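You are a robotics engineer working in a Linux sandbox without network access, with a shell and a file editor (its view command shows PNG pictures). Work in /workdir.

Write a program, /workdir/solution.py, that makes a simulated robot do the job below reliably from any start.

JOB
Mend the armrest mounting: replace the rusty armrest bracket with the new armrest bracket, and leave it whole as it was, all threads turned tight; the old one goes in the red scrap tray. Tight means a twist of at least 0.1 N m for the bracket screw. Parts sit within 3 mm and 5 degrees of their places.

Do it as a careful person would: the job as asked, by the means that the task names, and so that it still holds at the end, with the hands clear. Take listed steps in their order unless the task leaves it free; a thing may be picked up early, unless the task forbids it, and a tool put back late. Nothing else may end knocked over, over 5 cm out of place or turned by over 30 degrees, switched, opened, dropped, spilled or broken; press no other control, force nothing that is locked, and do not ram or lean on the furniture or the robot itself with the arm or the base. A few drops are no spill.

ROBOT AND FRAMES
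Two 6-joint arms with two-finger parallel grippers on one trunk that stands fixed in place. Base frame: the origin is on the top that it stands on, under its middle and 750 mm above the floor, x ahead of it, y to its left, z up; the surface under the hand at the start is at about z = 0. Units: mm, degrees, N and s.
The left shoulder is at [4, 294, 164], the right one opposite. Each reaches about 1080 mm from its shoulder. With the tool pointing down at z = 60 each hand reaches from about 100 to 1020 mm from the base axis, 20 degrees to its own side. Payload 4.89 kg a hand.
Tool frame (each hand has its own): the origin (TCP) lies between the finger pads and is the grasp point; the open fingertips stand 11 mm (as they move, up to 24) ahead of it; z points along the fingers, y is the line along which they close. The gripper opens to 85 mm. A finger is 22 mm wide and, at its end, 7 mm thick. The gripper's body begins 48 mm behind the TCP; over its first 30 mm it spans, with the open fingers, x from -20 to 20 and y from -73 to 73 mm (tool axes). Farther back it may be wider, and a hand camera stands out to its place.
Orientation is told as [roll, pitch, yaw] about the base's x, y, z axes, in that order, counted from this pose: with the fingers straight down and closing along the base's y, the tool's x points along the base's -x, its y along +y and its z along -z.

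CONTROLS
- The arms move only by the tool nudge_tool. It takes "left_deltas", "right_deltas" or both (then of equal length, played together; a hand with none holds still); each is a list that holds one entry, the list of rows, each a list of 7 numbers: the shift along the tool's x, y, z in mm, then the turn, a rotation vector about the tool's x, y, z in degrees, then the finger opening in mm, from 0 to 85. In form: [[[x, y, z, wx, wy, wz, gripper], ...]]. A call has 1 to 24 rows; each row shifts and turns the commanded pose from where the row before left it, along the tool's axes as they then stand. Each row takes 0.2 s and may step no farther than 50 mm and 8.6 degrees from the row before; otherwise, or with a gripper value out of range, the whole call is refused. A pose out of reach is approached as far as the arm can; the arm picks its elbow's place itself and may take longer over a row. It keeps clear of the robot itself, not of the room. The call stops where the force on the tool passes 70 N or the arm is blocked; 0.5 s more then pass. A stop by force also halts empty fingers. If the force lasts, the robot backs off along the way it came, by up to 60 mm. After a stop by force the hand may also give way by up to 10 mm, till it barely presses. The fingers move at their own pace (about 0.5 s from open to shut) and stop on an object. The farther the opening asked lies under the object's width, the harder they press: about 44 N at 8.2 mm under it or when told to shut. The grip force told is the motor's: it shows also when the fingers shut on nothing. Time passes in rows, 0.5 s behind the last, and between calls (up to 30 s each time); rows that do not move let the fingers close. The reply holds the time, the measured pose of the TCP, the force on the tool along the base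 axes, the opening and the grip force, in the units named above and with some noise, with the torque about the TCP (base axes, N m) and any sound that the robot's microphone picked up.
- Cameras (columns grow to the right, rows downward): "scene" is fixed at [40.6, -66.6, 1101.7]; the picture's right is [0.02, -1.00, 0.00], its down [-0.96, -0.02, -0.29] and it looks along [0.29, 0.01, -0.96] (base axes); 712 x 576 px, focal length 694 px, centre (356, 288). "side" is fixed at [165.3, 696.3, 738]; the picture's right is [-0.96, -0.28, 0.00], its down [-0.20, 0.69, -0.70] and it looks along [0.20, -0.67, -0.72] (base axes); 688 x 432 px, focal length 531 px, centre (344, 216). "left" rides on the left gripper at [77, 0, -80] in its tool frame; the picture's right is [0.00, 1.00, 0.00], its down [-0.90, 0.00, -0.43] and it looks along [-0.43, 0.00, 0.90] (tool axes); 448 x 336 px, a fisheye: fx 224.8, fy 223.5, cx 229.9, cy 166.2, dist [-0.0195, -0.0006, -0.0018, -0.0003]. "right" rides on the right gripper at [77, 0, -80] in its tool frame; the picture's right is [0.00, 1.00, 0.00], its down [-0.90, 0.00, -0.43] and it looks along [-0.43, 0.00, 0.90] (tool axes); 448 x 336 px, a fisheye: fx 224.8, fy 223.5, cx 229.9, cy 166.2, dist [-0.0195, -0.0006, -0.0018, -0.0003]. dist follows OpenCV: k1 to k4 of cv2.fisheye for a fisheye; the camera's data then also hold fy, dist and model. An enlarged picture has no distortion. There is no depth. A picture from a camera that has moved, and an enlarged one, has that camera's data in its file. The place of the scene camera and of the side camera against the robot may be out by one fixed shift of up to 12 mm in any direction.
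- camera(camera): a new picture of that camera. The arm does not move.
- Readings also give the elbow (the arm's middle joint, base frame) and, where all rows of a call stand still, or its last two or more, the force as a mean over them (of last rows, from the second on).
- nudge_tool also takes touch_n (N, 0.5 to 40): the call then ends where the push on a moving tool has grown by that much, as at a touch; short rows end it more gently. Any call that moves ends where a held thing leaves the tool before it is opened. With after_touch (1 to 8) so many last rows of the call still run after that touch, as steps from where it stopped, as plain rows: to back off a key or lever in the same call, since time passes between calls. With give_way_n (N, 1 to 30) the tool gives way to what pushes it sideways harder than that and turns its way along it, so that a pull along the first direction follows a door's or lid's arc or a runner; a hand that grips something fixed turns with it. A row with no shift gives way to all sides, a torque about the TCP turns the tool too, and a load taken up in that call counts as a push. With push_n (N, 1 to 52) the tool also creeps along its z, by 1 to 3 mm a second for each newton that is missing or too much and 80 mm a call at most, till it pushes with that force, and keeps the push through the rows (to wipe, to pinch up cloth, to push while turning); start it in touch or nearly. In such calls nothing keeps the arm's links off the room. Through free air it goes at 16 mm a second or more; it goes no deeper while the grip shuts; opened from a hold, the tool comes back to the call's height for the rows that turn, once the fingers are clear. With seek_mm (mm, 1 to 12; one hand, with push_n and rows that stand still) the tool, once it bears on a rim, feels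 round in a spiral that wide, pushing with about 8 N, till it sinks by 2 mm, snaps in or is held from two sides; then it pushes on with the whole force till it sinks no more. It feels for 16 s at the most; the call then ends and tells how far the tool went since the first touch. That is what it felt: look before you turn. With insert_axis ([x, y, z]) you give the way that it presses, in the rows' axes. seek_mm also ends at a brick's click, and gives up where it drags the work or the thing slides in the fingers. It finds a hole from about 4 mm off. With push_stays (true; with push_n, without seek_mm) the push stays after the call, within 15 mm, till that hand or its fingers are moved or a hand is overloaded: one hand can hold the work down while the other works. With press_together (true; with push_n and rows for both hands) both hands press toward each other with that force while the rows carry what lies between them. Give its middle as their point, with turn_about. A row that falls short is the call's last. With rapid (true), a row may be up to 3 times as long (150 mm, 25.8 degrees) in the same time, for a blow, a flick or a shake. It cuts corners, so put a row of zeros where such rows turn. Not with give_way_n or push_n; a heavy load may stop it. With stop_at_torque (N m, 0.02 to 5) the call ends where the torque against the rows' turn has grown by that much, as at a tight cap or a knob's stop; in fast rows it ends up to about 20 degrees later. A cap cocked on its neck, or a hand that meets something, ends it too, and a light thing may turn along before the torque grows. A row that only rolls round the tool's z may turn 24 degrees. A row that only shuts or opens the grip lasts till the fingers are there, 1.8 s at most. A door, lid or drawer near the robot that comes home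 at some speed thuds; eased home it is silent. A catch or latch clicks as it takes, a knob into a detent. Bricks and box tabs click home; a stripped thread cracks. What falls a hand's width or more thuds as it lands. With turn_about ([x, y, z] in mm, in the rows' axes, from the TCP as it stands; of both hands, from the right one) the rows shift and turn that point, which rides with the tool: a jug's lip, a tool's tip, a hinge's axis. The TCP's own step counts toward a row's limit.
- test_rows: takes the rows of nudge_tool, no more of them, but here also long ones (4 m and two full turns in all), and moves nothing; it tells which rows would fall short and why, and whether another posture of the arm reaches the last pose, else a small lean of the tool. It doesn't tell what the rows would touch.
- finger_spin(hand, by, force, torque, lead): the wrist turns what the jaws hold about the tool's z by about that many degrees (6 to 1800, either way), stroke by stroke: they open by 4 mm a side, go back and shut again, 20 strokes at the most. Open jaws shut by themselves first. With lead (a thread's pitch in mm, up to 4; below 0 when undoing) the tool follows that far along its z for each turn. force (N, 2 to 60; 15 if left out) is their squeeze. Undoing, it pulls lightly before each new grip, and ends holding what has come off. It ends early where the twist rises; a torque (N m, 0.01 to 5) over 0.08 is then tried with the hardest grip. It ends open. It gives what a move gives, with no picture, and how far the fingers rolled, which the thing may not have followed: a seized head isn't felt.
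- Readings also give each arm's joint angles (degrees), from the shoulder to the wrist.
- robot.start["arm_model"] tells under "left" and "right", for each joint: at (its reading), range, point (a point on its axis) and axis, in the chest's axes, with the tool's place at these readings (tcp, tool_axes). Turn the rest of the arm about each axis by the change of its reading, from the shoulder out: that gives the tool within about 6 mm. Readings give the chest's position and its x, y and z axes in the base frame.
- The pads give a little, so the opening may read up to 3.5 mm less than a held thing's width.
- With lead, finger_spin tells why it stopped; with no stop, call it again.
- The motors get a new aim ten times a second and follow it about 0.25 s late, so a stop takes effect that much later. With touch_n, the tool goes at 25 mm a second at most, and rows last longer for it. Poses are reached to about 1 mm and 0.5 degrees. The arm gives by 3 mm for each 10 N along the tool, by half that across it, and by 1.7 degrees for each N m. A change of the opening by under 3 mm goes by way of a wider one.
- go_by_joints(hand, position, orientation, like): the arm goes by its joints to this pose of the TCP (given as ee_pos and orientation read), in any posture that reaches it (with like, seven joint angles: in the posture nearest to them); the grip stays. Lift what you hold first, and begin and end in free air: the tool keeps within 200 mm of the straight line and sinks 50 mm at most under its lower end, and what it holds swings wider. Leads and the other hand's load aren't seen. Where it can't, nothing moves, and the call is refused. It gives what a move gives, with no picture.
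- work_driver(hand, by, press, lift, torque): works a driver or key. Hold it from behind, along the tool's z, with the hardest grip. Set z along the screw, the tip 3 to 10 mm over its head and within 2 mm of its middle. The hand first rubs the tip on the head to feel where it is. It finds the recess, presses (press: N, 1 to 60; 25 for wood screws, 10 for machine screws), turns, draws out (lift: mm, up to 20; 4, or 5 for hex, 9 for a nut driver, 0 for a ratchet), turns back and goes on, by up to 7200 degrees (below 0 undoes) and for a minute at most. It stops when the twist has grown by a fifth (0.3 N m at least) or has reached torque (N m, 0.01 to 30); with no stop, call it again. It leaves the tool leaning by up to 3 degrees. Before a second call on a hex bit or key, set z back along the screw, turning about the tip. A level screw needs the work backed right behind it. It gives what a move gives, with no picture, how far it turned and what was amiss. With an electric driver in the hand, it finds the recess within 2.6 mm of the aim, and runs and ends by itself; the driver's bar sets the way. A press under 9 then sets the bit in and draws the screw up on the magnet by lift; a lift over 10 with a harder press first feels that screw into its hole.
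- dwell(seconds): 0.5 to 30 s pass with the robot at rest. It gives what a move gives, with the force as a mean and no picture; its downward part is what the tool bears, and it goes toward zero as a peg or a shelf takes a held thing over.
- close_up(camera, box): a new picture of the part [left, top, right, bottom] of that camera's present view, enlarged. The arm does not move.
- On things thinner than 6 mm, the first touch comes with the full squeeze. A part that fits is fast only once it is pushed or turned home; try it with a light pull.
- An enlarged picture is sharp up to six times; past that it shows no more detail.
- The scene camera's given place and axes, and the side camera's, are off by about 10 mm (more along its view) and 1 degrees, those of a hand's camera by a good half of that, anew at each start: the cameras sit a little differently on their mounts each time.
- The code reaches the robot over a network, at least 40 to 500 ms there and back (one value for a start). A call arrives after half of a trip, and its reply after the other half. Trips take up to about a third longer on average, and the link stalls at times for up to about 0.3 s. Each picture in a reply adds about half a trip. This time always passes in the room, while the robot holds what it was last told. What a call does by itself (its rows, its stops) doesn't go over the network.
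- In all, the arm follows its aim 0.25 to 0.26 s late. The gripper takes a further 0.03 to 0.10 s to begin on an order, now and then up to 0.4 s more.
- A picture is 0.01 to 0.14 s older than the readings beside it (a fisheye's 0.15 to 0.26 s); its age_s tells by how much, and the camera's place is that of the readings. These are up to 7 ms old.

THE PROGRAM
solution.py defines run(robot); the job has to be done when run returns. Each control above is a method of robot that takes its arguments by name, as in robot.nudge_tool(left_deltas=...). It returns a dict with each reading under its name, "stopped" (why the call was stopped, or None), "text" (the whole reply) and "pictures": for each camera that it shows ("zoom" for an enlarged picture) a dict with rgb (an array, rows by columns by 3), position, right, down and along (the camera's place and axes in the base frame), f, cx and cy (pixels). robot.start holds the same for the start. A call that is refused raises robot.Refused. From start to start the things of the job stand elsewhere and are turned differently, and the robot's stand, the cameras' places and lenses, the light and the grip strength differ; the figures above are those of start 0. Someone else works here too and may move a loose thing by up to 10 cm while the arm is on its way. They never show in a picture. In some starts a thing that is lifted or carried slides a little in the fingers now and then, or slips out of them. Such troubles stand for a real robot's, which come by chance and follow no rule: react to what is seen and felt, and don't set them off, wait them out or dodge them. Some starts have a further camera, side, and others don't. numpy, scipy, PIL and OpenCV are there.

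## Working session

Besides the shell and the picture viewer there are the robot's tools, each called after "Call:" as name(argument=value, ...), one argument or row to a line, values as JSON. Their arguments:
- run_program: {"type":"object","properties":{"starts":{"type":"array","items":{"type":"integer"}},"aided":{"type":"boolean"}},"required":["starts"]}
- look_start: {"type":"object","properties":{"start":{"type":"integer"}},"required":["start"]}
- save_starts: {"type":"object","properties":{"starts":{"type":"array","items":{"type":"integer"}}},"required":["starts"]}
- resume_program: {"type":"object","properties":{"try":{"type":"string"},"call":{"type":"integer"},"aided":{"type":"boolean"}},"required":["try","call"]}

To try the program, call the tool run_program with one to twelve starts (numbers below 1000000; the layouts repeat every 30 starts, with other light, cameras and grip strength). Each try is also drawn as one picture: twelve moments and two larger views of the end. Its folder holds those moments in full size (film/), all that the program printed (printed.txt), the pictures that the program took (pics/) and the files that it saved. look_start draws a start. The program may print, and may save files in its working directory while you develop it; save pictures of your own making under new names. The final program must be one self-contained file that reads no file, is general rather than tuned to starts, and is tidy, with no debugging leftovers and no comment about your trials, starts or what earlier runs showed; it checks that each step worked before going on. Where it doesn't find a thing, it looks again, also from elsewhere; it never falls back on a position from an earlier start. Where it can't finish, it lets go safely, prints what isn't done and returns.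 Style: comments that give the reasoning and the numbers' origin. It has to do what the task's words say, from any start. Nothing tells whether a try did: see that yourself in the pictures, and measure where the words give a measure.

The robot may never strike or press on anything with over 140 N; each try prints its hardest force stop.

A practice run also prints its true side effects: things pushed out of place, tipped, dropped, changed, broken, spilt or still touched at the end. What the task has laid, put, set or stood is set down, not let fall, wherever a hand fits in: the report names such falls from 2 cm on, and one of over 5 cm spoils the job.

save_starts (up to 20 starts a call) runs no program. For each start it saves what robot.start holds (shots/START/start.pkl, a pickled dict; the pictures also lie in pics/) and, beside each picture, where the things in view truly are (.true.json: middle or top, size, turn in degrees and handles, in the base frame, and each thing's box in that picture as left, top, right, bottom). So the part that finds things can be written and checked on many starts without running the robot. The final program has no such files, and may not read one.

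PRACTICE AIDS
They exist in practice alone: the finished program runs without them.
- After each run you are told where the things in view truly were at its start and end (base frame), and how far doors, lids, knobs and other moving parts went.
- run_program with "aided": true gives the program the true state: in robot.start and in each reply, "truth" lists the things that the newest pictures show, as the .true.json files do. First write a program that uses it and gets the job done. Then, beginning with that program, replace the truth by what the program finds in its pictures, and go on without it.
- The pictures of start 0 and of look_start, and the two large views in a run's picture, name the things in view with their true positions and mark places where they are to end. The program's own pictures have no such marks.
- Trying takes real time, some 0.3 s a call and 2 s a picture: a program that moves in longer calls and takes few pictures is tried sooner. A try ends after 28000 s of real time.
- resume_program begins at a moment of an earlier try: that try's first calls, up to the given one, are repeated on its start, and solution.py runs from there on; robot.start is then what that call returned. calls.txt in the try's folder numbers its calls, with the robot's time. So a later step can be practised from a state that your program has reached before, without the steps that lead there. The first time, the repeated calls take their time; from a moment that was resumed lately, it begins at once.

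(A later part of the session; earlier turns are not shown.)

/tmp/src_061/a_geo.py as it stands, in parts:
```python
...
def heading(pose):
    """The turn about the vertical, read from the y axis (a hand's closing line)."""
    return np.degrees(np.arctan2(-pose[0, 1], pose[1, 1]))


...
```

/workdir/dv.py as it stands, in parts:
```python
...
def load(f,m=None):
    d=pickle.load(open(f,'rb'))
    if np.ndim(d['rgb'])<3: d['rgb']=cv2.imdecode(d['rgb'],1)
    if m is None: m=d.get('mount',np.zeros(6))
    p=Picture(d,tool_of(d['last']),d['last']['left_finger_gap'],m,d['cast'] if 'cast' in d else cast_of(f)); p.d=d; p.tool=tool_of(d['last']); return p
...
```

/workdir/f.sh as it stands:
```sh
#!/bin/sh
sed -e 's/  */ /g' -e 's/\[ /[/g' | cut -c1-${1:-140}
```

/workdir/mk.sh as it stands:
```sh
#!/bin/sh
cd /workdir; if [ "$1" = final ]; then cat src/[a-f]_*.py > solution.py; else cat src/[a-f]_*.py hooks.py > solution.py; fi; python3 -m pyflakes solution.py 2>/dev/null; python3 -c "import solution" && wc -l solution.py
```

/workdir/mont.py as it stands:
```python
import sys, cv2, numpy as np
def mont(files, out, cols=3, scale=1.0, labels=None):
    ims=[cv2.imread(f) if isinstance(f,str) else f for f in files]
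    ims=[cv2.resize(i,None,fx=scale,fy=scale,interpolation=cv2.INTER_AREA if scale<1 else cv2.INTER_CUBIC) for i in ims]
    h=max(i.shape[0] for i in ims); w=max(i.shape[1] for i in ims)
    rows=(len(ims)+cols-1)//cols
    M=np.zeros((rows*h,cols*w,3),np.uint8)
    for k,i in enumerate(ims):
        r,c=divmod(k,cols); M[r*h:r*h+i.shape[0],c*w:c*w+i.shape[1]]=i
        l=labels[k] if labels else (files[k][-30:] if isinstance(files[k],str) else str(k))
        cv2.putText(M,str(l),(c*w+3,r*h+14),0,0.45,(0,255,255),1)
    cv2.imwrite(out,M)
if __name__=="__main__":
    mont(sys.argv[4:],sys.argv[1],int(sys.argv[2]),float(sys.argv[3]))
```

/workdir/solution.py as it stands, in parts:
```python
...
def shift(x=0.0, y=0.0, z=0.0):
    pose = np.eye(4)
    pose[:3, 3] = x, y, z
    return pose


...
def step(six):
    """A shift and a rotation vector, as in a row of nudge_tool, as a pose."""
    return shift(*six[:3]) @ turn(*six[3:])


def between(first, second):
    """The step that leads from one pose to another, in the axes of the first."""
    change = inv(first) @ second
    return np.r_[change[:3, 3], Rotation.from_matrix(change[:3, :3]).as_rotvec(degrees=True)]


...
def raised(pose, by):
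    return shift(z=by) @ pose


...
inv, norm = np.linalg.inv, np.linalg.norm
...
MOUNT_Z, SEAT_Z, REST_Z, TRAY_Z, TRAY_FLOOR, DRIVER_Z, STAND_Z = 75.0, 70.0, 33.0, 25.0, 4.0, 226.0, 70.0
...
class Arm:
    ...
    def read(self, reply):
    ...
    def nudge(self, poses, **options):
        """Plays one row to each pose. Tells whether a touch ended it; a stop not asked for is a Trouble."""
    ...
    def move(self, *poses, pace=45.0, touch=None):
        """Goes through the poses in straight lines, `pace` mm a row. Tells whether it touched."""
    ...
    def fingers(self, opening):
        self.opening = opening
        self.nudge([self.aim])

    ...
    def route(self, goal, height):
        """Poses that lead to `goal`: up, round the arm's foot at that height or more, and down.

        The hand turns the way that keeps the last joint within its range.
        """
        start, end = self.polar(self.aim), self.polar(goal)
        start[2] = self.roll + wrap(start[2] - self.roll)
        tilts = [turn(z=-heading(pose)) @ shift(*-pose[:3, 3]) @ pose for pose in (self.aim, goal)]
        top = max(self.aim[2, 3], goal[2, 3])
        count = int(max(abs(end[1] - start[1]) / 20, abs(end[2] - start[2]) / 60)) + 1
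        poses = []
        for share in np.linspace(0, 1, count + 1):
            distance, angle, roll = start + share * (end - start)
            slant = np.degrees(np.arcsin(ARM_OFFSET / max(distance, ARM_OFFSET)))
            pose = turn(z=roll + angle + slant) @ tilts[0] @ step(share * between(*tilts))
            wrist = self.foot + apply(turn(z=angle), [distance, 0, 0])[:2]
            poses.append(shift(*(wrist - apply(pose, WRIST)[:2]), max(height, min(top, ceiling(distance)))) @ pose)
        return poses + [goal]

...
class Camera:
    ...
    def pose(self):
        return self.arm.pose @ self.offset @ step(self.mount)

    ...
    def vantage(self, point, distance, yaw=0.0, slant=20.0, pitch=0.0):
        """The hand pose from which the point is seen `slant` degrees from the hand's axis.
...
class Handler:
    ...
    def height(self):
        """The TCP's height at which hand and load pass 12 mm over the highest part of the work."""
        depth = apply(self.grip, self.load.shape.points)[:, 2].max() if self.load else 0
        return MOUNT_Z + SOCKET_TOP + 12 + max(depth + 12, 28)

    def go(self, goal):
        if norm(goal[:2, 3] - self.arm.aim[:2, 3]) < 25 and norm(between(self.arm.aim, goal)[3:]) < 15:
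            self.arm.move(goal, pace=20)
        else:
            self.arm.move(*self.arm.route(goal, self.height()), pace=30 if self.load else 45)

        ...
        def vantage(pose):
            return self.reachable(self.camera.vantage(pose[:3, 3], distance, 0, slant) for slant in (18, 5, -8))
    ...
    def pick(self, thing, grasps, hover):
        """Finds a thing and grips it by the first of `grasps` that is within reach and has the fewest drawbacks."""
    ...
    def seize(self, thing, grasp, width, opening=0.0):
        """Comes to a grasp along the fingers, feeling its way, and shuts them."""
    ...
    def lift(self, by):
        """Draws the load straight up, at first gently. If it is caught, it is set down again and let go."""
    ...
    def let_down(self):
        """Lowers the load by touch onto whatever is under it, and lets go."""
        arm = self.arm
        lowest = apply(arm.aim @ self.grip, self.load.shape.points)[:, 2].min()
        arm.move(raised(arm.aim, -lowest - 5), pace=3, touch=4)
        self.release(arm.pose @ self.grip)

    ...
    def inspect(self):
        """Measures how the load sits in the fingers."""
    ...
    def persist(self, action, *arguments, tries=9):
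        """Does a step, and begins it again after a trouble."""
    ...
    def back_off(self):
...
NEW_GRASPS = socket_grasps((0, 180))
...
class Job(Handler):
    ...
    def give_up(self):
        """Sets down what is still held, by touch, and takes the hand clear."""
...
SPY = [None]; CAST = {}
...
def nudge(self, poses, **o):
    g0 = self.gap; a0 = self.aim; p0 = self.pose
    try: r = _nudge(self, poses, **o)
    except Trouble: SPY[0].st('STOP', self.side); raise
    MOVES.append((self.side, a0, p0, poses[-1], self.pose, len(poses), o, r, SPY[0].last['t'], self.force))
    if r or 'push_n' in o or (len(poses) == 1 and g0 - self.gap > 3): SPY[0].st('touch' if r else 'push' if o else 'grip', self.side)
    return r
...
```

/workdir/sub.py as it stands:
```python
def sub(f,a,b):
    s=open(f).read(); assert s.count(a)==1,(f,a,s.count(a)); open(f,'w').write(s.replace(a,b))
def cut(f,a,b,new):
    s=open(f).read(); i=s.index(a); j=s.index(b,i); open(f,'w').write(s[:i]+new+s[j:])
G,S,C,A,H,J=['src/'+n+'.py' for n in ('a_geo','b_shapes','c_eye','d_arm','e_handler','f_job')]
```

```bash
cd /workdir && python3 - <<'EOF'
from dv import *
M=pickle.load(open('runs/064_start417/moves.pkl','rb'))
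for m in M:
    if 425<m[8]<446: print(m[8], m[5], m[6], m[2][:3,3].round(), '->', m[4][:3,3].round(), round(heading(m[4])), m[4][:3,2].round(2), m[9])
EOF
ls runs/064_start417 runs/064_start417/film | tr '\n' ' '; python3 - <<'EOF'
import pickle,numpy as np
st=pickle.load(open('/workdir/shots/0/start.pkl','rb')); m=st['arm_model']['left']
for k in m: print(k, np.round(m[k],1).tolist())
EOF
```

```text
426.0 4 {'touch_n': 12} [255. 310.  76.] -> [252. 306.  57.] -180 [-0.18 -0.19 -0.97] [0.1, 1.3, 0.4]
427.4 4 {'touch_n': 8} [252. 306.  57.] -> [252. 303.  48.] -180 [-0.18 -0.18 -0.97] [-0.3, -0.3, -0.2]
428.4 1 {} [252. 303.  48.] -> [252. 304.  48.] -180 [-0.18 -0.18 -0.97] [-0.2, 0.5, 0.7]
430.0 5 {'touch_n': 25} [252. 304.  48.] -> [252. 303.  62.] -180 [-0.18 -0.18 -0.97] [-0.2, 0.6, -5.3]
431.2 3 {} [252. 303.  62.] -> [252. 303.  62.] -180 [-0.18 -0.18 -0.97] [0.6, -0.1, -4.2]
432.4 3 {} [252. 303.  62.] -> [251. 304.  90.] -180 [-0.17 -0.18 -0.97] [0.1, 0.2, -5.1]
433.4 2 {} [251. 304.  90.] -> [251. 304.  90.] -180 [-0.17 -0.18 -0.97] [-1.0, -0.2, -4.7]
438.8 24 {} [251. 304.  90.] -> [341. 262. 210.] 33 [ 0.03  0.15 -0.99] [-0.1, -0.2, -5.0]
444.2 24 {} [341. 262. 210.] -> [310.  51. 210.] -131 [ 0.01 -0.03 -1.  ] [-0.3, 0.0, -4.3]
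runs/064_start417: calls.txt dev.txt film film.png log.pkl moves.pkl p001.pkl p002.pkl p003.pkl p004.pkl p005.pkl p006.pkl p007.pkl p008.pkl p009.pkl p010.pkl p011.pkl p012.pkl p013.pkl p014.pkl p015.pkl p016.pkl pics printed.txt solution.py  runs/064_start417/film: 00_375s.png 01_395s.png 02_395s.png 03_418s.png 04_418s.png 05_444s.png 06_444s.png 07_468s.png 08_468s.png 09_493s.png 10_493s.png 11_506s.png at [24.0, 1.5, 0.0, 86.9, 88.4, 90.0, 24.0]
range [[-170.0, 170.0], [-95.0, 112.0], [0.0, 0.0], [2.0, 164.0], [-66.0, 273.0], [-170.0, 170.0], [-175.0, 175.0]]
point [[60.0, 420.0, 0.0], [4.0, 293.9, 0.0], [4.0, 293.9, 0.0], [67.5, 409.0, 424.9], [425.7, 249.9, 435.5], [374.1, 133.8, 435.5], [465.5, 93.2, 335.5]]
axis [[0.0, 0.0, -1.0], [0.4, 0.9, 0.0], [0.0, 0.0, 0.0], [0.4, 0.9, 0.0], [-0.4, -0.9, 0.0], [0.9, -0.4, 0.0], [0.0, 0.0, 1.0]]Traceback (most recent call last):
  File "<stdin>", line 3, in <module>
    return _wrapfunc(a, 'round', decimals=decimals, out=out)
    return _wrapit(obj, method, *args, **kwds)
    result = getattr(arr, method)(*args, **kwds)
numpy._core._exceptions._UFuncOutputCastingError: Cannot cast ufunc 'multiply' output from dtype('float64') to dtype('bool') with casting rule 'same_kind'
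```

View /workdir/runs/064_start417/film.png

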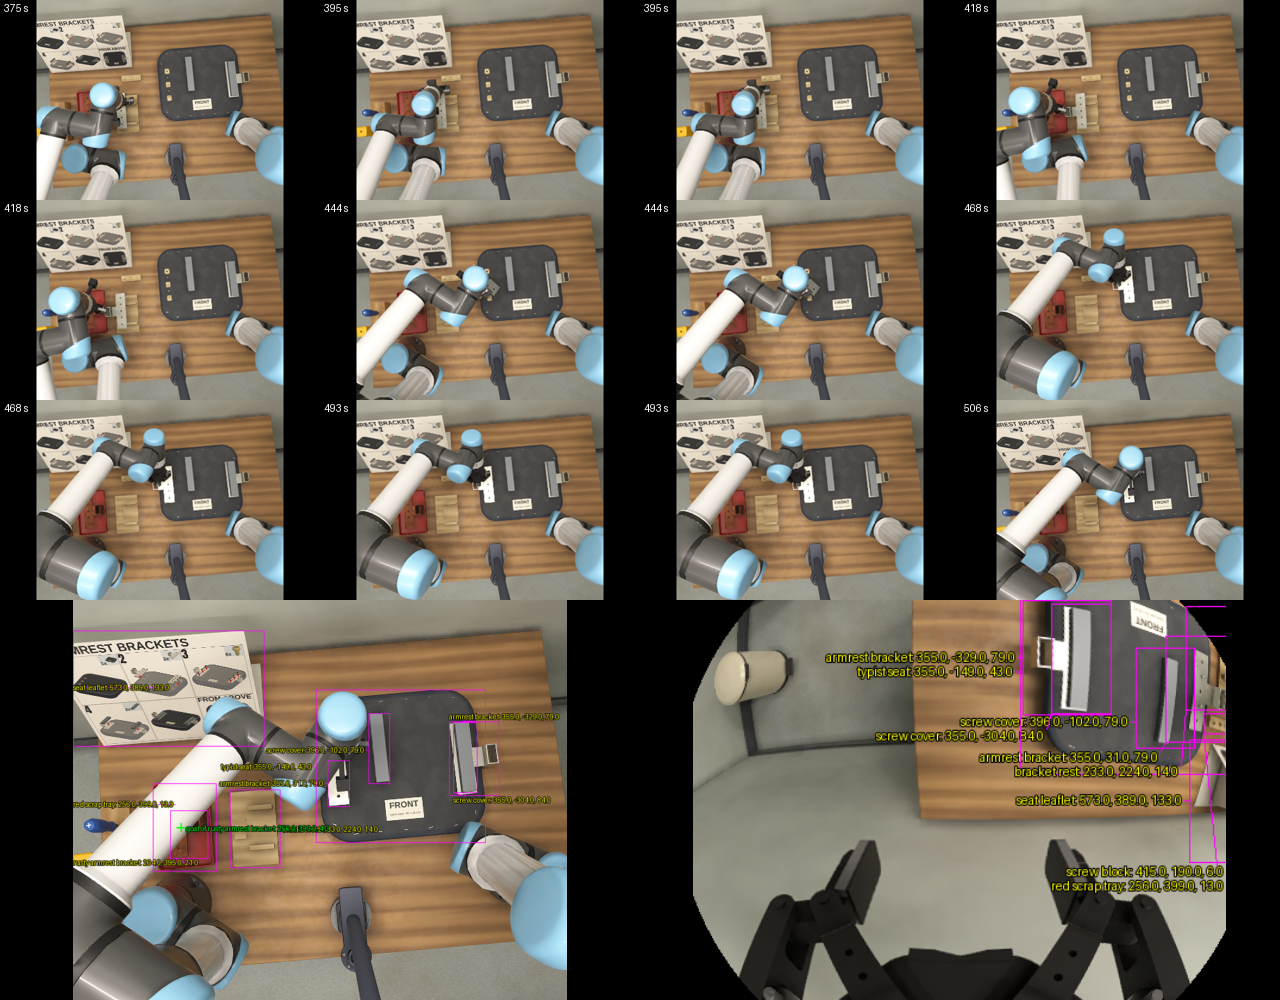

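```bash
cd /workdir && for r in runs/058_* runs/060_*; do s=${r##*start}; echo "L$((s%30)) $(grep -A4 'done: the rusty' $r/dev.txt | grep grip | cut -c1-75 | ./f.sh) $(grep -c NOTE $r/dev.txt)"; done | sort -k5,5; grep -h NOTE runs/05[6-9]_*/dev.txt runs/060_*/dev.txt | cut -c1-100
```

```text
L16  1
L16  grip t 394.4 [155.2, 258.2, 61.9] [-0.3, -25.3, -175.4] F [1.1, 1.6,  0
L13  grip t 345.2 [172.8, 110.7, 59.4] [0.3, -0.5, 6.6] F [-0.5, 0.3, 0.7] 0
L14  grip t 353.3 [174.1, 160.6, 59.0] [-0.4, -0.5, -0.6] F [-0.3, 0.0, 0. 0
L25  grip t 400.2 [176.1, 205.5, 60.0] [0.3, 0.1, -12.7] F [0.5, -0.3, -0. 0
L15  grip t 484.5 [187.3, 248.9, 62.3] [-0.5, -0.1, 177.0] F [0.8, 0.5, -1 0
L15  grip t 359.6 [187.4, 249.3, 60.4] [-0.8, 0.0, 177.4] F [-0.7, 1.2, 2. 0
L26  grip t 358.1 [189.8, 193.6, 59.1] [-0.3, 0.2, 10.1] F [0.1, -0.9, 0.1 0
L24  grip t 345.4 [193.5, 212.8, 59.6] [0.2, -0.3, 8.8] F [-1.2, 0.7, 0.6] 0
L2  grip t 429.8 [197.7, 225.9, 59.5] [0.2, 0.3, 35.6] F [-0.1, 1.2, 0.0] 0
L9  grip t 416.5 [209.1, 229.5, 58.3] [-0.1, -0.3, -4.0] F [0.0, -1.0, -0 0
L8  grip t 350.6 [210.3, 143.4, 60.1] [0.4, 0.1, -7.8] F [-2.2, 1.6, 0.7] 0
L27  grip t 350.9 [233.1, 258.8, 60.1] [0.0, -0.2, -0.8] F [-0.4, 0.0, 1.2 0
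L12  grip t 380.9 [236.5, 239.0, 59.3] [-0.1, 0.0, 16.2] F [-3.5, 1.4, 3.3 0
L11  grip t 386.0 [247.2, 110.8, 59.1] [0.0, -0.1, -19.8] F [0.9, 0.4, -0. 0
L19  grip t 374.7 [248.5, 136.7, 58.7] [0.4, -0.1, -6.4] F [-0.7, 0.0, 1.0 0
L10  grip t 347.7 [255.4, 132.1, 59.1] [-0.2, -0.1, -6.7] F [0.4, 0.8, -0. 0
L21  grip t 366.5 [264.7, 220.3, 59.3] [0.4, 0.2, -39.2] F [1.4, -0.4, 0.8 0
L1  grip t 387.2 [279.6, 236.1, 58.0] [0.1, -0.3, -25.7] F [0.2, 0.2, -0. 0
L7  grip t 350.5 [280.5, 244.2, 60.5] [-0.2, -0.3, -14.2] F [-1.4, 0.5, 0 0
L17  grip t 364.5 [287.3, 136.7, 58.9] [-0.1, -0.1, 10.9] F [-0.5, 0.0, 0. 0
L18  grip t 389.1 [305.8, 134.1, 60.3] [0.0, -0.8, -2.9] F [1.6, -0.4, 0.7 0
L29  grip t 378.4 [307.2, 199.8, 59.0] [0.4, -0.4, -13.5] F [0.4, 0.2, 1.3 0
L0  grip t 428.2 [312.9, 123.8, 60.4] [0.1, -0.3, -14.8] F [-0.1, -0.7, 1 0
NOTE left hand out of reach, approached as far as the arm can: row 1 (row 1: the arm would meet the 
```

```bash
cd /workdir && cat > /tmp/e.py <<'EOF'
from sub import *
sub(A, '''        poses = []
        for share in np.linspace(0, 1, count + 1):
            distance, angle, roll = start + share * (end - start)
''', '''        # A long turn of the hand swings its load right round, so it is made at the end that is farther from the foot.
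        lag = int(np.sign(end[0] - start[0])) if abs(end[2] - start[2]) > 200 else 0
        poses = []
        for share in np.linspace(0, 1, (1 + abs(lag)) * count + 1):
            distance, angle, roll = start + (share + min(share, 1 - share) * np.array([lag, lag, -lag])) * (end - start)
''')
EOF
PYTHONPATH=. python3 /tmp/e.py; awk 'length>120' src/*.py; cat > drop.py <<'EOF'

def truth_of(name, near):
    r = SPY[0].robot.camera(camera='scene'); T = [t for t in r.get('truth', []) if t['name'] == name and 'centre' in t]
    T.sort(key=lambda t: norm(np.array(t['centre'][:2]) - near[:2]))
    return [(t['centre'], t.get('yaw'), t.get('tilt')) for t in T[:1]]
def drop_on_way(job, goal, n):
    arm = job.arm; poses = arm.route(goal, job.height()); path = []
    for a, b in zip([arm.aim] + poses, poses):
        c = between(a, b); k = int(max(norm(c[:3]) / 30, norm(c[3:]) / 7.5)) + 1
        path += [a @ step(c * (i + 1) / k) for i in range(k)]
    path = path[:n + 3]
    if len(path) > 24: arm.nudge(path[:len(path) - 24]); path = path[-24:]
    rows = arm.rows(path)
    for r in rows[-4:]: r[6] = job.width + 14.0
    arm.read(SPY[0].nudge_tool(left_deltas=[rows])); arm.aim = arm.pose
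    arm.nudge([arm.aim] * 2); arm.fingers(0.0); job.back_off()
def _run(robot):
    job = Job(robot); arm = job.arm; job.persist(job.get_bearings)
    rng = np.random.default_rng(int(abs(robot.start['left_ee_pos'][0]) * 10) + SEED); home = None
    def take():
        if not job.load:
            job.pick(job.new, NEW_GRASPS, 45); job.lift(max(35, REST_Z + 40 - job.new.pose[2, 3]))
            if norm(job.new.pose[:2, 3] - arm.foot) < 300: arm.move(shift(max(0, 240 - job.new.pose[0, 3])) @ arm.aim, pace=15)
    def back():
        take(); job.go(job.camera.vantage(job.mount.pose[:3, 3], 215, heading(job.mount.pose @ inv(job.grip)), 1.5)); job.inspect()
        print('   held', job.width, 'swing', between(G0[0], job.grip))
        job.go(shift(max(0, 240 - home[0, 3]), 0, 45) @ home @ inv(job.grip)); arm.move(raised(home, 30) @ inv(job.grip), pace=15); job.let_down()
    G0 = [None]; seize = job.seize
    def s2(*a): seize(*a); G0[0] = job.grip
    job.seize = s2
    try:
        for k in range(4):
            job.persist(take)
            if home is None: home = job.new.pose
            n = int(rng.integers(2, 14)); drop_on_way(job, job.camera.vantage(job.mount.pose[:3, 3], 215, heading(job.mount.pose @ inv(job.grip)), 1.5), n)
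            print('drop', n, arm.pose[:3, 3].round(), truth_of('armrest bracket', arm.pose[:3, 3]))
            job.persist(back, tries=5)
    except Unfinished as e: print('stopped', e); job.give_up()
SEED = 0
EOF
./mk.sh && cat drop.py >> solution.py
```

```text
1833 solution.py
```

Call:
run_program(
  starts=[0,1,6,12,14,22,27,29],
  aided=true,
)

```text
start 0: the program ran to its end; ended at 172 s after 129 calls; force stops 5, the hardest at 79 N; side effects: none; picture: runs/065_start0/film.png
truly, at the start (base frame, mm): armrest bracket middle [304.0, 89.0, 37.0], turned -105.0 degrees; armrest bracket middle [405.0, -430.0, 79.0], turned 90.0 degrees; screw cover middle [405.0, -95.0, 84.0], turned -90.0 degrees; screw cover middle [405.0, -405.0, 84.0], turned -90.0 degrees; rusty armrest bracket middle [405.0, -70.0, 79.0], turned -90.0 degrees; scrap top [243.0, 256.0, 4.0], turned -90.0 degrees; typist seat middle [405.0, -250.0, 43.0], turned -90.0 degrees; seat leaflet middle [628.0, 211.0, 133.0], turned -91.0 degrees; screw block middle [465.0, 90.0, 6.0], turned -90.0 degrees; bracket rest middle [304.0, 89.0, 14.0], turned -105.0 degrees; electric cross screwdriver middle [263.0, 429.0, 159.0], turned 15.0 degrees; cross screwdriver middle [344.0, 450.0, 101.0], turned 15.0 degrees; red scrap tray middle [243.0, 256.0, 13.0], turned -90.0 degrees
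truly, at the end (base frame, mm): armrest bracket middle [445.0, -99.0, 101.0], turned -96.0 degrees; armrest bracket middle [405.0, -430.0, 79.0], turned 90.0 degrees; screw cover middle [405.0, -95.0, 84.0], turned -90.0 degrees; screw cover middle [405.0, -405.0, 84.0], turned -90.0 degrees; rusty armrest bracket middle [405.0, -70.0, 79.0], turned -90.0 degrees; scrap top [243.0, 256.0, 4.0], turned -90.0 degrees; typist seat middle [405.0, -250.0, 43.0], turned -90.0 degrees; screw block middle [465.0, 90.0, 6.0], turned -90.0 degrees; bracket rest middle [304.0, 89.0, 14.0], turned -105.0 degrees; seat leaflet middle [628.0, 211.0, 133.0], turned -91.0 degrees
truly, parts that move: way bar (green end pushed in: it drives in; red: o slides from -5 (shut) to 5 (open) mm: -5 at the start, -5 to -5 on the way, -5 at the end; electric cross screwdriver shaft turns from 0 (shut) to 360 (open) degrees: 0 at the start, 0 to 0 on the way, 0 at the end
drop 2 [331. 102. 270.] [([304.0, 89.0, 37.0], -105.0, 0)]   [t 80, call 63]
drop 13 [476. -98. 269.] [([438.0, -103.0, 105.0], -101.0, 20)]   [t 144, call 106]
trouble: stopped in row 10 (left hand): the force on the tool passed its limit at 70 N (the readings are from after the stop); the commanded pose is now the measured one 
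trouble: stopped in row 6 (left hand): the force on the tool passed its limit at 78 N (the readings are from after the stop); the commanded pose is now the measured one  
trouble: stopped in row 6 (left hand): the force on the tool passed its limit at 76 N (the readings are from after the stop); the commanded pose is now the measured one  
trouble: stopped in row 6 (left hand): the force on the tool passed its limit at 77 N (the readings are from after the stop); the commanded pose is now the measured one  
trouble: stopped in row 6 (left hand): the force on the tool passed its limit at 79 N (the readings are from after the stop); the commanded pose is now the measured one  
stopped stopped in row 6 (left hand): the force on the tool passed its limit at 79 N (the readings are from after the stop); the commanded pose is now the measured one

start 1: the program ran to its end; ended at 210 s after 147 calls; force stops 1, the hardest at 70 N; side effects: none; picture: runs/065_start1/film.png
truly, at the start (base frame, mm): armrest bracket middle [264.0, 203.0, 37.0], turned -116.0 degrees; armrest bracket middle [405.0, -330.0, 79.0], turned 90.0 degrees; screw cover middle [405.0, 5.0, 84.0], turned -90.0 degrees; screw cover middle [405.0, -305.0, 84.0], turned -90.0 degrees; rusty armrest bracket middle [405.0, 30.0, 79.0], turned -90.0 degrees; scrap top [333.0, 404.0, 4.0], turned -90.0 degrees; seat leaflet middle [601.0, 339.0, 133.0], turned -92.0 degrees; screw block middle [465.0, 190.0, 6.0], turned -90.0 degrees; typist seat middle [405.0, -150.0, 43.0], turned -90.0 degrees; cross screwdriver middle [423.0, 536.0, 101.0], turned -1.0 degrees; electric cross screwdriver middle [339.0, 538.0, 159.0], turned -1.0 degrees; red scrap tray middle [333.0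, 404.0, 13.0], turned -90.0 degrees; bracket rest middle [264.0, 203.0, 14.0], turned -116.0 degrees; way bar (green end pushed in: it drives in; red: o middle [339.0, 543.0, 108.0], slid to -5.0 (shut -5.0, open 5.0); tool block middle [382.0, 536.0, 35.0], turned -1.0 degrees; electric cross screwdriver shaft middle [339.0, 537.0, 55.0], turned to 0.0 degrees (shut 0.0, open 360.0)
truly, at the end (base frame, mm): armrest bracket middle [441.0, -14.0, 100.0], turned -89.0 degrees; armrest bracket middle [405.0, -330.0, 79.0], turned 90.0 degrees; screw cover middle [405.0, 5.0, 84.0], turned -89.0 degrees; screw cover middle [405.0, -305.0, 84.0], turned -90.0 degrees; rusty armrest bracket middle [405.0, 30.0, 79.0], turned -90.0 degrees; scrap top [333.0, 404.0, 4.0], turned -90.0 degrees; typist seat middle [405.0, -150.0, 43.0], turned -90.0 degrees; screw block middle [499.0, 208.0, 6.0], turned -89.0 degrees; bracket rest middle [264.0, 204.0, 14.0], turned -116.0 degrees; seat leaflet middle [610.0, 341.0, 133.0], turned -89.0 degrees
truly, parts that move: way bar (green end pushed in: it drives in; red: o slides from -5 (shut) to 5 (open) mm: -5 at the start, -5 to -5 on the way, -5 at the end; electric cross screwdriver shaft turns from 0 (shut) to 360 (open) degrees: 0 at the start, 0 to 0 on the way, 0 at the end
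drop 12 [478.   6. 271.] [([394.0, 50.0, 114.0], -99.0, 16)]   [t 79, call 60]
trouble: the hand has not got to where it was sent   [t 84, call 63]
trouble: stopped in row 2 (left hand): the force on the tool passed its limit at 70 N (the readings are from after the stop); the commanded pose is now the measured one  
drop 13 [478.   6. 271.] [([440.0, -4.0, 103.0], -89.0, 9)]   [t 164, call 114]
trouble: the hand has not got to where it was sent   [t 169, call 117]
trouble: the hand has not got to where it was sent   [t 178, call 123]
trouble: the hand has not got to where it was sent   [t 186, call 129]
trouble: the hand has not got to where it was sent   [t 194, call 135]
trouble: the hand has not got to where it was sent   [t 203, call 141]
stopped the hand has not got to where it was sent   [t 208, call 144]

start 6: the program ran to its end; ended at 350 s after 238 calls; force stops 0; side effects: none; picture: runs/065_start6/film.png
truly, at the start (base frame, mm): armrest bracket middle [231.0, 154.0, 37.0], turned -103.0 degrees; armrest bracket middle [405.0, -380.0, 79.0], turned 90.0 degrees; screw cover middle [405.0, -45.0, 84.0], turned -90.0 degrees; screw cover middle [405.0, -355.0, 84.0], turned -90.0 degrees; rusty armrest bracket middle [405.0, -20.0, 79.0], turned -90.0 degrees; scrap top [329.0, 334.0, 4.0], turned -96.0 degrees; seat leaflet middle [619.0, 329.0, 133.0], turned -91.0 degrees; typist seat middle [405.0, -200.0, 43.0], turned -90.0 degrees; screw block middle [465.0, 140.0, 6.0], turned -90.0 degrees; red scrap tray middle [329.0, 334.0, 13.0], turned -96.0 degrees; cross screwdriver middle [322.0, 487.0, 101.0], turned -1.0 degrees
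truly, at the end (base frame, mm): armrest bracket middle [231.0, 155.0, 33.0], turned -102.0 degrees; armrest bracket middle [405.0, -380.0, 79.0], turned 90.0 degrees; screw cover middle [403.0, -45.0, 84.0], turned -89.0 degrees; screw cover middle [405.0, -355.0, 84.0], turned -90.0 degrees; rusty armrest bracket middle [403.0, -20.0, 79.0], turned -90.0 degrees; scrap top [328.0, 335.0, 4.0], turned -96.0 degrees; bracket rest middle [230.0, 153.0, 14.0], turned -102.0 degrees; red scrap tray middle [328.0, 335.0, 13.0], turned -96.0 degrees; screw block middle [465.0, 140.0, 6.0], turned -90.0 degrees; electric cross screwdriver middle [238.0, 490.0, 159.0], turned -1.0 degrees; way bar (green end pushed in: it drives in; red: o middle [238.0, 495.0, 108.0], slid to -5.0 (shut -5.0, open 5.0); electric cross screwdriver shaft middle [238.0, 489.0, 55.0], turned to 0.0 degrees (shut 0.0, open 360.0); cross screwdriver middle [322.0, 487.0, 101.0], turned -1.0 degrees; tool block middle [281.0, 488.0, 35.0], turned -1.0 degrees; seat leaflet middle [619.0, 329.0, 133.0], turned -91.0 degrees; typist seat middle [404.0, -200.0, 43.0], turned -90.0 degrees
truly, parts that move: way bar (green end pushed in: it drives in; red: o slides from -5 (shut) to 5 (open) mm: -5 at the start, -5 to -5 on the way, -5 at the end; electric cross screwdriver shaft turns from 0 (shut) to 360 (open) degrees: 0 at the start, 0 to 0 on the way, 0 at the end
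drop 12 [457. -25. 271.] [([413.0, -54.0, 104.0], -98.0, 18)]   [t 80, call 60]
drop 11 [437.  -7. 271.] [([318.0, 175.0, 23.0], 155.0, 178)]   [t 147, call 105]
drop 4 [295. 127. 270.] [([185.0, 145.0, 30.0], -137.0, 170)]   [t 230, call 158]
drop 7 [355.  68. 270.] [([292.0, 66.0, 20.0], -106.0, 152)]   [t 307, call 208]

start 12: the program ran to its end; ended at 348 s after 192 calls; force stops 0; side effects: none; picture: runs/065_start12/film.png
truly, at the start (base frame, mm): armrest bracket middle [246.0, 204.0, 37.0], turned -74.0 degrees; armrest bracket middle [405.0, -330.0, 79.0], turned 90.0 degrees; screw cover middle [405.0, 5.0, 84.0], turned -90.0 degrees; screw cover middle [405.0, -305.0, 84.0], turned -90.0 degrees; rusty armrest bracket middle [405.0, 30.0, 79.0], turned -90.0 degrees; scrap top [327.0, 393.0, 4.0], turned -90.0 degrees; seat leaflet middle [595.0, 306.0, 133.0], turned -90.0 degrees; typist seat middle [405.0, -150.0, 43.0], turned -90.0 degrees; screw block middle [465.0, 190.0, 6.0], turned -90.0 degrees; bracket rest middle [246.0, 204.0, 14.0], turned -74.0 degrees; red scrap tray middle [327.0, 393.0, 13.0], turned -90.0 degrees
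truly, at the end (base frame, mm): armrest bracket middle [308.0, 99.0, 46.0], turned -141.0 degrees; armrest bracket middle [405.0, -330.0, 79.0], turned 90.0 degrees; screw cover middle [405.0, 5.0, 84.0], turned -89.0 degrees; screw cover middle [405.0, -305.0, 84.0], turned -90.0 degrees; rusty armrest bracket middle [405.0, 30.0, 79.0], turned -90.0 degrees; scrap top [327.0, 393.0, 4.0], turned -90.0 degrees; electric cross screwdriver middle [241.0, 532.0, 159.0], turned 3.0 degrees; cross screwdriver middle [325.0, 536.0, 101.0], turned 3.0 degrees; way bar (green end pushed in: it drives in; red: o middle [241.0, 537.0, 108.0], slid to -5.0 (shut -5.0, open 5.0); electric cross screwdriver shaft middle [241.0, 532.0, 55.0], turned to 0.0 degrees (shut 0.0, open 360.0); tool block middle [283.0, 534.0, 35.0], turned 3.0 degrees; red scrap tray middle [327.0, 393.0, 13.0], turned -90.0 degrees
truly, parts that move: way bar (green end pushed in: it drives in; red: o slides from -5 (shut) to 5 (open) mm: -5 at the start, -5 to -5 on the way, -5 at the end; electric cross screwdriver shaft turns from 0 (shut) to 360 (open) degrees: 0 at the start, 0 to 0 on the way, 0 at the end
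drop 7 [356. 122. 270.] [([298.0, 135.0, 28.0], -81.0, 24)]   [t 98, call 60]
drop 13 [474.   3. 269.] [([399.0, 43.0, 114.0], -85.0, 16)]   [t 180, call 104]
drop 9 [397.  84. 272.] [([308.0, 99.0, 46.0], -141.0, 35)]   [t 261, call 148]
stopped the new bracket was not found within reach   [t 343, call 188]

start 14: the program ran to its end; ended at 363 s after 255 calls; force stops 3, the hardest at 76 N; side effects: none; picture: runs/065_start14/film.png
truly, at the start (base frame, mm): armrest bracket middle [173.0, 123.0, 37.0], turned -91.0 degrees; armrest bracket middle [355.0, -380.0, 79.0], turned 90.0 degrees; screw cover middle [355.0, -45.0, 84.0], turned -90.0 degrees; screw cover middle [355.0, -355.0, 84.0], turned -90.0 degrees; rusty armrest bracket middle [355.0, -20.0, 79.0], turned -90.0 degrees; scrap top [282.0, 284.0, 4.0], turned -92.0 degrees; seat leaflet middle [564.0, 270.0, 133.0], turned -87.0 degrees; typist seat middle [355.0, -200.0, 43.0], turned -90.0 degrees; screw block middle [415.0, 140.0, 6.0], turned -90.0 degrees; red scrap tray middle [282.0, 284.0, 13.0], turned -92.0 degrees; cross screwdriver middle [290.0, 491.0, 101.0], turned 14.0 degrees
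truly, at the end (base frame, mm): armrest bracket middle [174.0, 122.0, 37.0], turned -91.0 degrees; armrest bracket middle [355.0, -380.0, 79.0], turned 90.0 degrees; screw cover middle [355.0, -45.0, 84.0], turned -90.0 degrees; screw cover middle [355.0, -355.0, 84.0], turned -90.0 degrees; rusty armrest bracket middle [355.0, -20.0, 79.0], turned -90.0 degrees; scrap top [282.0, 284.0, 4.0], turned -92.0 degrees; bracket rest middle [173.0, 123.0, 14.0], turned -91.0 degrees; red scrap tray middle [282.0, 284.0, 13.0], turned -92.0 degrees; screw block middle [415.0, 140.0, 6.0], turned -90.0 degrees; way bar (green end pushed in: it drives in; red: o middle [207.0, 477.0, 108.0], slid to -5.0 (shut -5.0, open 5.0); electric cross screwdriver shaft middle [209.0, 472.0, 55.0], turned to 0.0 degrees (shut 0.0, open 360.0); electric cross screwdriver middle [209.0, 472.0, 159.0], turned 14.0 degrees; tool block middle [250.0, 482.0, 35.0], turned 14.0 degrees; cross screwdriver middle [290.0, 491.0, 101.0], turned 14.0 degrees; seat leaflet middle [564.0, 270.0, 133.0], turned -87.0 degrees; typist seat middle [355.0, -200.0, 43.0], turned -90.0 degrees
truly, parts that move: way bar (green end pushed in: it drives in; red: o slides from -5 (shut) to 5 (open) mm: -5 at the start, -5 to -5 on the way, -5 at the end; electric cross screwdriver shaft turns from 0 (shut) to 360 (open) degrees: 0 at the start, 0 to 0 on the way, 0 at the end
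drop 2 [196. 140. 270.] [([171.0, 128.0, 37.0], -92.0, 0)]   [t 76, call 60]
drop 4 [242. 102. 270.] [([176.0, 125.0, 37.0], -91.0, 0)]   [t 142, call 103]
drop 4 [242. 103. 271.] [([172.0, 127.0, 37.0], -92.0, 0)]   [t 207, call 146]
drop 12 [426. -46. 270.] [([341.0, -22.0, 114.0], -89.0, 17)]   [t 271, call 189]
trouble: stopped in row 2 (left hand): the force on the tool passed its limit at 76 N (the readings are from after the stop); the commanded pose is now the measured one  
trouble: stopped in row 2 (left hand): the force on the tool passed its limit at 74 N (the readings are from after the stop); the commanded pose is now the measured one  
trouble: stopped in row 2 (left hand): the force on the tool passed its limit at 70 N (the readings are from after the stop); the commanded pose is now the measured one  
trouble: the hand has not got to where it was sent   [t 297, call 208]

start 22: the program ran to its end; ended at 247 s after 171 calls; force stops 5, the hardest at 76 N; side effects: none; picture: runs/065_start22/film.png
truly, at the start (base frame, mm): armrest bracket middle [336.0, 167.0, 37.0], turned -91.0 degrees; armrest bracket middle [405.0, -330.0, 79.0], turned 90.0 degrees; screw cover middle [405.0, 5.0, 84.0], turned -90.0 degrees; screw cover middle [405.0, -305.0, 84.0], turned -90.0 degrees; rusty armrest bracket middle [405.0, 30.0, 79.0], turned -90.0 degrees; scrap top [362.0, 369.0, 4.0], turned -95.0 degrees; seat leaflet middle [617.0, 379.0, 133.0], turned -93.0 degrees; typist seat middle [405.0, -150.0, 43.0], turned -90.0 degrees; screw block middle [465.0, 190.0, 6.0], turned -90.0 degrees; red scrap tray middle [362.0, 369.0, 13.0], turned -95.0 degrees; bracket rest middle [336.0, 167.0, 14.0], turned -91.0 degrees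; cross screwdriver middle [353.0, 515.0, 101.0], turned -3.0 degrees
truly, at the end (base frame, mm): armrest bracket middle [447.0, 3.0, 101.0], turned -84.0 degrees; armrest bracket middle [405.0, -330.0, 79.0], turned 90.0 degrees; screw cover middle [405.0, 5.0, 84.0], turned -90.0 degrees; screw cover middle [405.0, -305.0, 84.0], turned -90.0 degrees; rusty armrest bracket middle [405.0, 30.0, 79.0], turned -90.0 degrees; scrap top [362.0, 369.0, 4.0], turned -95.0 degrees; typist seat middle [405.0, -150.0, 43.0], turned -90.0 degrees; screw block middle [465.0, 190.0, 6.0], turned -90.0 degrees; bracket rest middle [336.0, 167.0, 14.0], turned -91.0 degrees
truly, parts that move: way bar (green end pushed in: it drives in; red: o slides from -5 (shut) to 5 (open) mm: -5 at the start, -5 to -5 on the way, -5 at the end
drop 2 [351. 180. 269.] [([335.0, 170.0, 37.0], -91.0, 0)]   [t 82, call 61]
drop 2 [352. 181. 270.] [([338.0, 168.0, 37.0], -91.0, 0)]   [t 146, call 104]
drop 13 [474.   6. 272.] [([444.0, 7.0, 107.0], -92.0, 18)]   [t 215, call 147]
trouble: stopped in row 10 (left hand): the force on the tool passed its limit at 70 N (the readings are from after the stop); the commanded pose is now the measured one 
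trouble: stopped in row 5 (left hand): the force on the tool passed its limit at 74 N (the readings are from after the stop); the commanded pose is now the measured one  
trouble: stopped in row 6 (left hand): the force on the tool passed its limit at 75 N (the readings are from after the stop); the commanded pose is now the measured one  
trouble: stopped in row 6 (left hand): the force on the tool passed its limit at 74 N (the readings are from after the stop); the commanded pose is now the measured one  
trouble: stopped in row 6 (left hand): the force on the tool passed its limit at 76 N (the readings are from after the stop); the commanded pose is now the measured one  
stopped stopped in row 6 (left hand): the force on the tool passed its limit at 76 N (the readings are from after the stop); the commanded pose is now the measured one

start 27: the program ran to its end; ended at 257 s after 159 calls; force stops 0; side effects: none; picture: runs/065_start27/film.png
truly, at the start (base frame, mm): armrest bracket middle [233.0, 224.0, 37.0], turned -91.0 degrees; armrest bracket middle [355.0, -330.0, 79.0], turned 90.0 degrees; screw cover middle [355.0, 5.0, 84.0], turned -90.0 degrees; screw cover middle [355.0, -305.0, 84.0], turned -90.0 degrees; rusty armrest bracket middle [355.0, 30.0, 79.0], turned -90.0 degrees; scrap top [256.0, 392.0, 4.0], turned -91.0 degrees; seat leaflet middle [573.0, 389.0, 133.0], turned -91.0 degrees; typist seat middle [355.0, -150.0, 43.0], turned -90.0 degrees; screw block middle [415.0, 190.0, 6.0], turned -90.0 degrees; cross screwdriver middle [261.0, 546.0, 101.0], turned 2.0 degrees; red scrap tray middle [256.0, 392.0, 13.0], turned -91.0 degrees; bracket rest middle [233.0, 224.0, 14.0], turned -91.0 degrees
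truly, at the end (base frame, mm): armrest bracket middle [363.0, -230.0, 158.0], turned -90.0 degrees; armrest bracket middle [355.0, -330.0, 79.0], turned 90.0 degrees; screw cover middle [355.0, 5.0, 84.0], turned -90.0 degrees; screw cover middle [355.0, -305.0, 84.0], turned -90.0 degrees; rusty armrest bracket middle [356.0, 30.0, 79.0], turned -90.0 degrees; scrap top [256.0, 392.0, 4.0], turned -91.0 degrees; typist seat middle [355.0, -150.0, 43.0], turned -90.0 degrees
truly, parts that move: way bar (green end pushed in: it drives in; red: o slides from -5 (shut) to 5 (open) mm: -5 at the start, -5 to -5 on the way, -5 at the end; electric cross screwdriver shaft turns from 0 (shut) to 360 (open) degrees: 0 at the start, 0 to 0 on the way, 0 at the end
drop 2 [257. 238. 271.] [([241.0, 226.0, 37.0], -91.0, 0)]   [t 93, call 61]
drop 8 [358.  98. 270.] [([309.0, 105.0, 17.0], -104.0, 9)]   [t 171, call 106]
trouble: the new bracket does not show in the fingers as it should   [t 208, call 128]
trouble: the new bracket does not show in the fingers as it should   [t 216, call 133]
trouble: the new bracket does not show in the fingers as it should   [t 224, call 138]
trouble: the new bracket does not show in the fingers as it should   [t 232, call 143]
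trouble: the new bracket does not show in the fingers as it should   [t 240, call 148]
stopped the new bracket does not show in the fingers as it should   [t 246, call 151]

start 29: the program ran to its end; ended at 146 s after 104 calls; force stops 0; side effects: none; picture: runs/065_start29/film.png
truly, at the start (base frame, mm): armrest bracket middle [298.0, 165.0, 37.0], turned -104.0 degrees; armrest bracket middle [405.0, -380.0, 79.0], turned 90.0 degrees; screw cover middle [405.0, -45.0, 84.0], turned -90.0 degrees; screw cover middle [405.0, -355.0, 84.0], turned -90.0 degrees; rusty armrest bracket middle [405.0, -20.0, 79.0], turned -90.0 degrees; scrap top [321.0, 340.0, 4.0], turned -85.0 degrees; screw block middle [465.0, 140.0, 6.0], turned -90.0 degrees; seat leaflet middle [609.0, 315.0, 133.0], turned -90.0 degrees; bracket rest middle [298.0, 165.0, 14.0], turned -104.0 degrees; typist seat middle [405.0, -200.0, 43.0], turned -90.0 degrees; electric cross screwdriver middle [331.0, 484.0, 159.0], turned 8.0 degrees
truly, at the end (base frame, mm): armrest bracket middle [323.0, 43.0, 40.0], turned 81.0 degrees; armrest bracket middle [405.0, -380.0, 79.0], turned 90.0 degrees; screw cover middle [405.0, -45.0, 84.0], turned -90.0 degrees; screw cover middle [405.0, -355.0, 84.0], turned -90.0 degrees; rusty armrest bracket middle [405.0, -20.0, 79.0], turned -90.0 degrees; scrap top [321.0, 340.0, 4.0], turned -85.0 degrees; electric cross screwdriver middle [331.0, 484.0, 159.0], turned 8.0 degrees; way bar (green end pushed in: it drives in; red: o middle [331.0, 489.0, 108.0], slid to -5.0 (shut -5.0, open 5.0); cross screwdriver middle [414.0, 495.0, 101.0], turned 8.0 degrees; electric cross screwdriver shaft middle [332.0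, 483.0, 55.0], turned to 0.0 degrees (shut 0.0, open 360.0); tool block middle [374.0, 489.0, 35.0], turned 8.0 degrees; red scrap tray middle [321.0, 340.0, 13.0], turned -85.0 degrees
truly, parts that move: way bar (green end pushed in: it drives in; red: o slides from -5 (shut) to 5 (open) mm: -5 at the start, -5 to -5 on the way, -5 at the end; electric cross screwdriver shaft turns from 0 (shut) to 360 (open) degrees: 0 at the start, 0 to 0 on the way, 0 at the end
drop 7 [398.  66. 270.] [([323.0, 43.0, 40.0], 81.0, 120)]   [t 73, call 61]
stopped the new bracket was not found within reach   [t 142, call 102]
```

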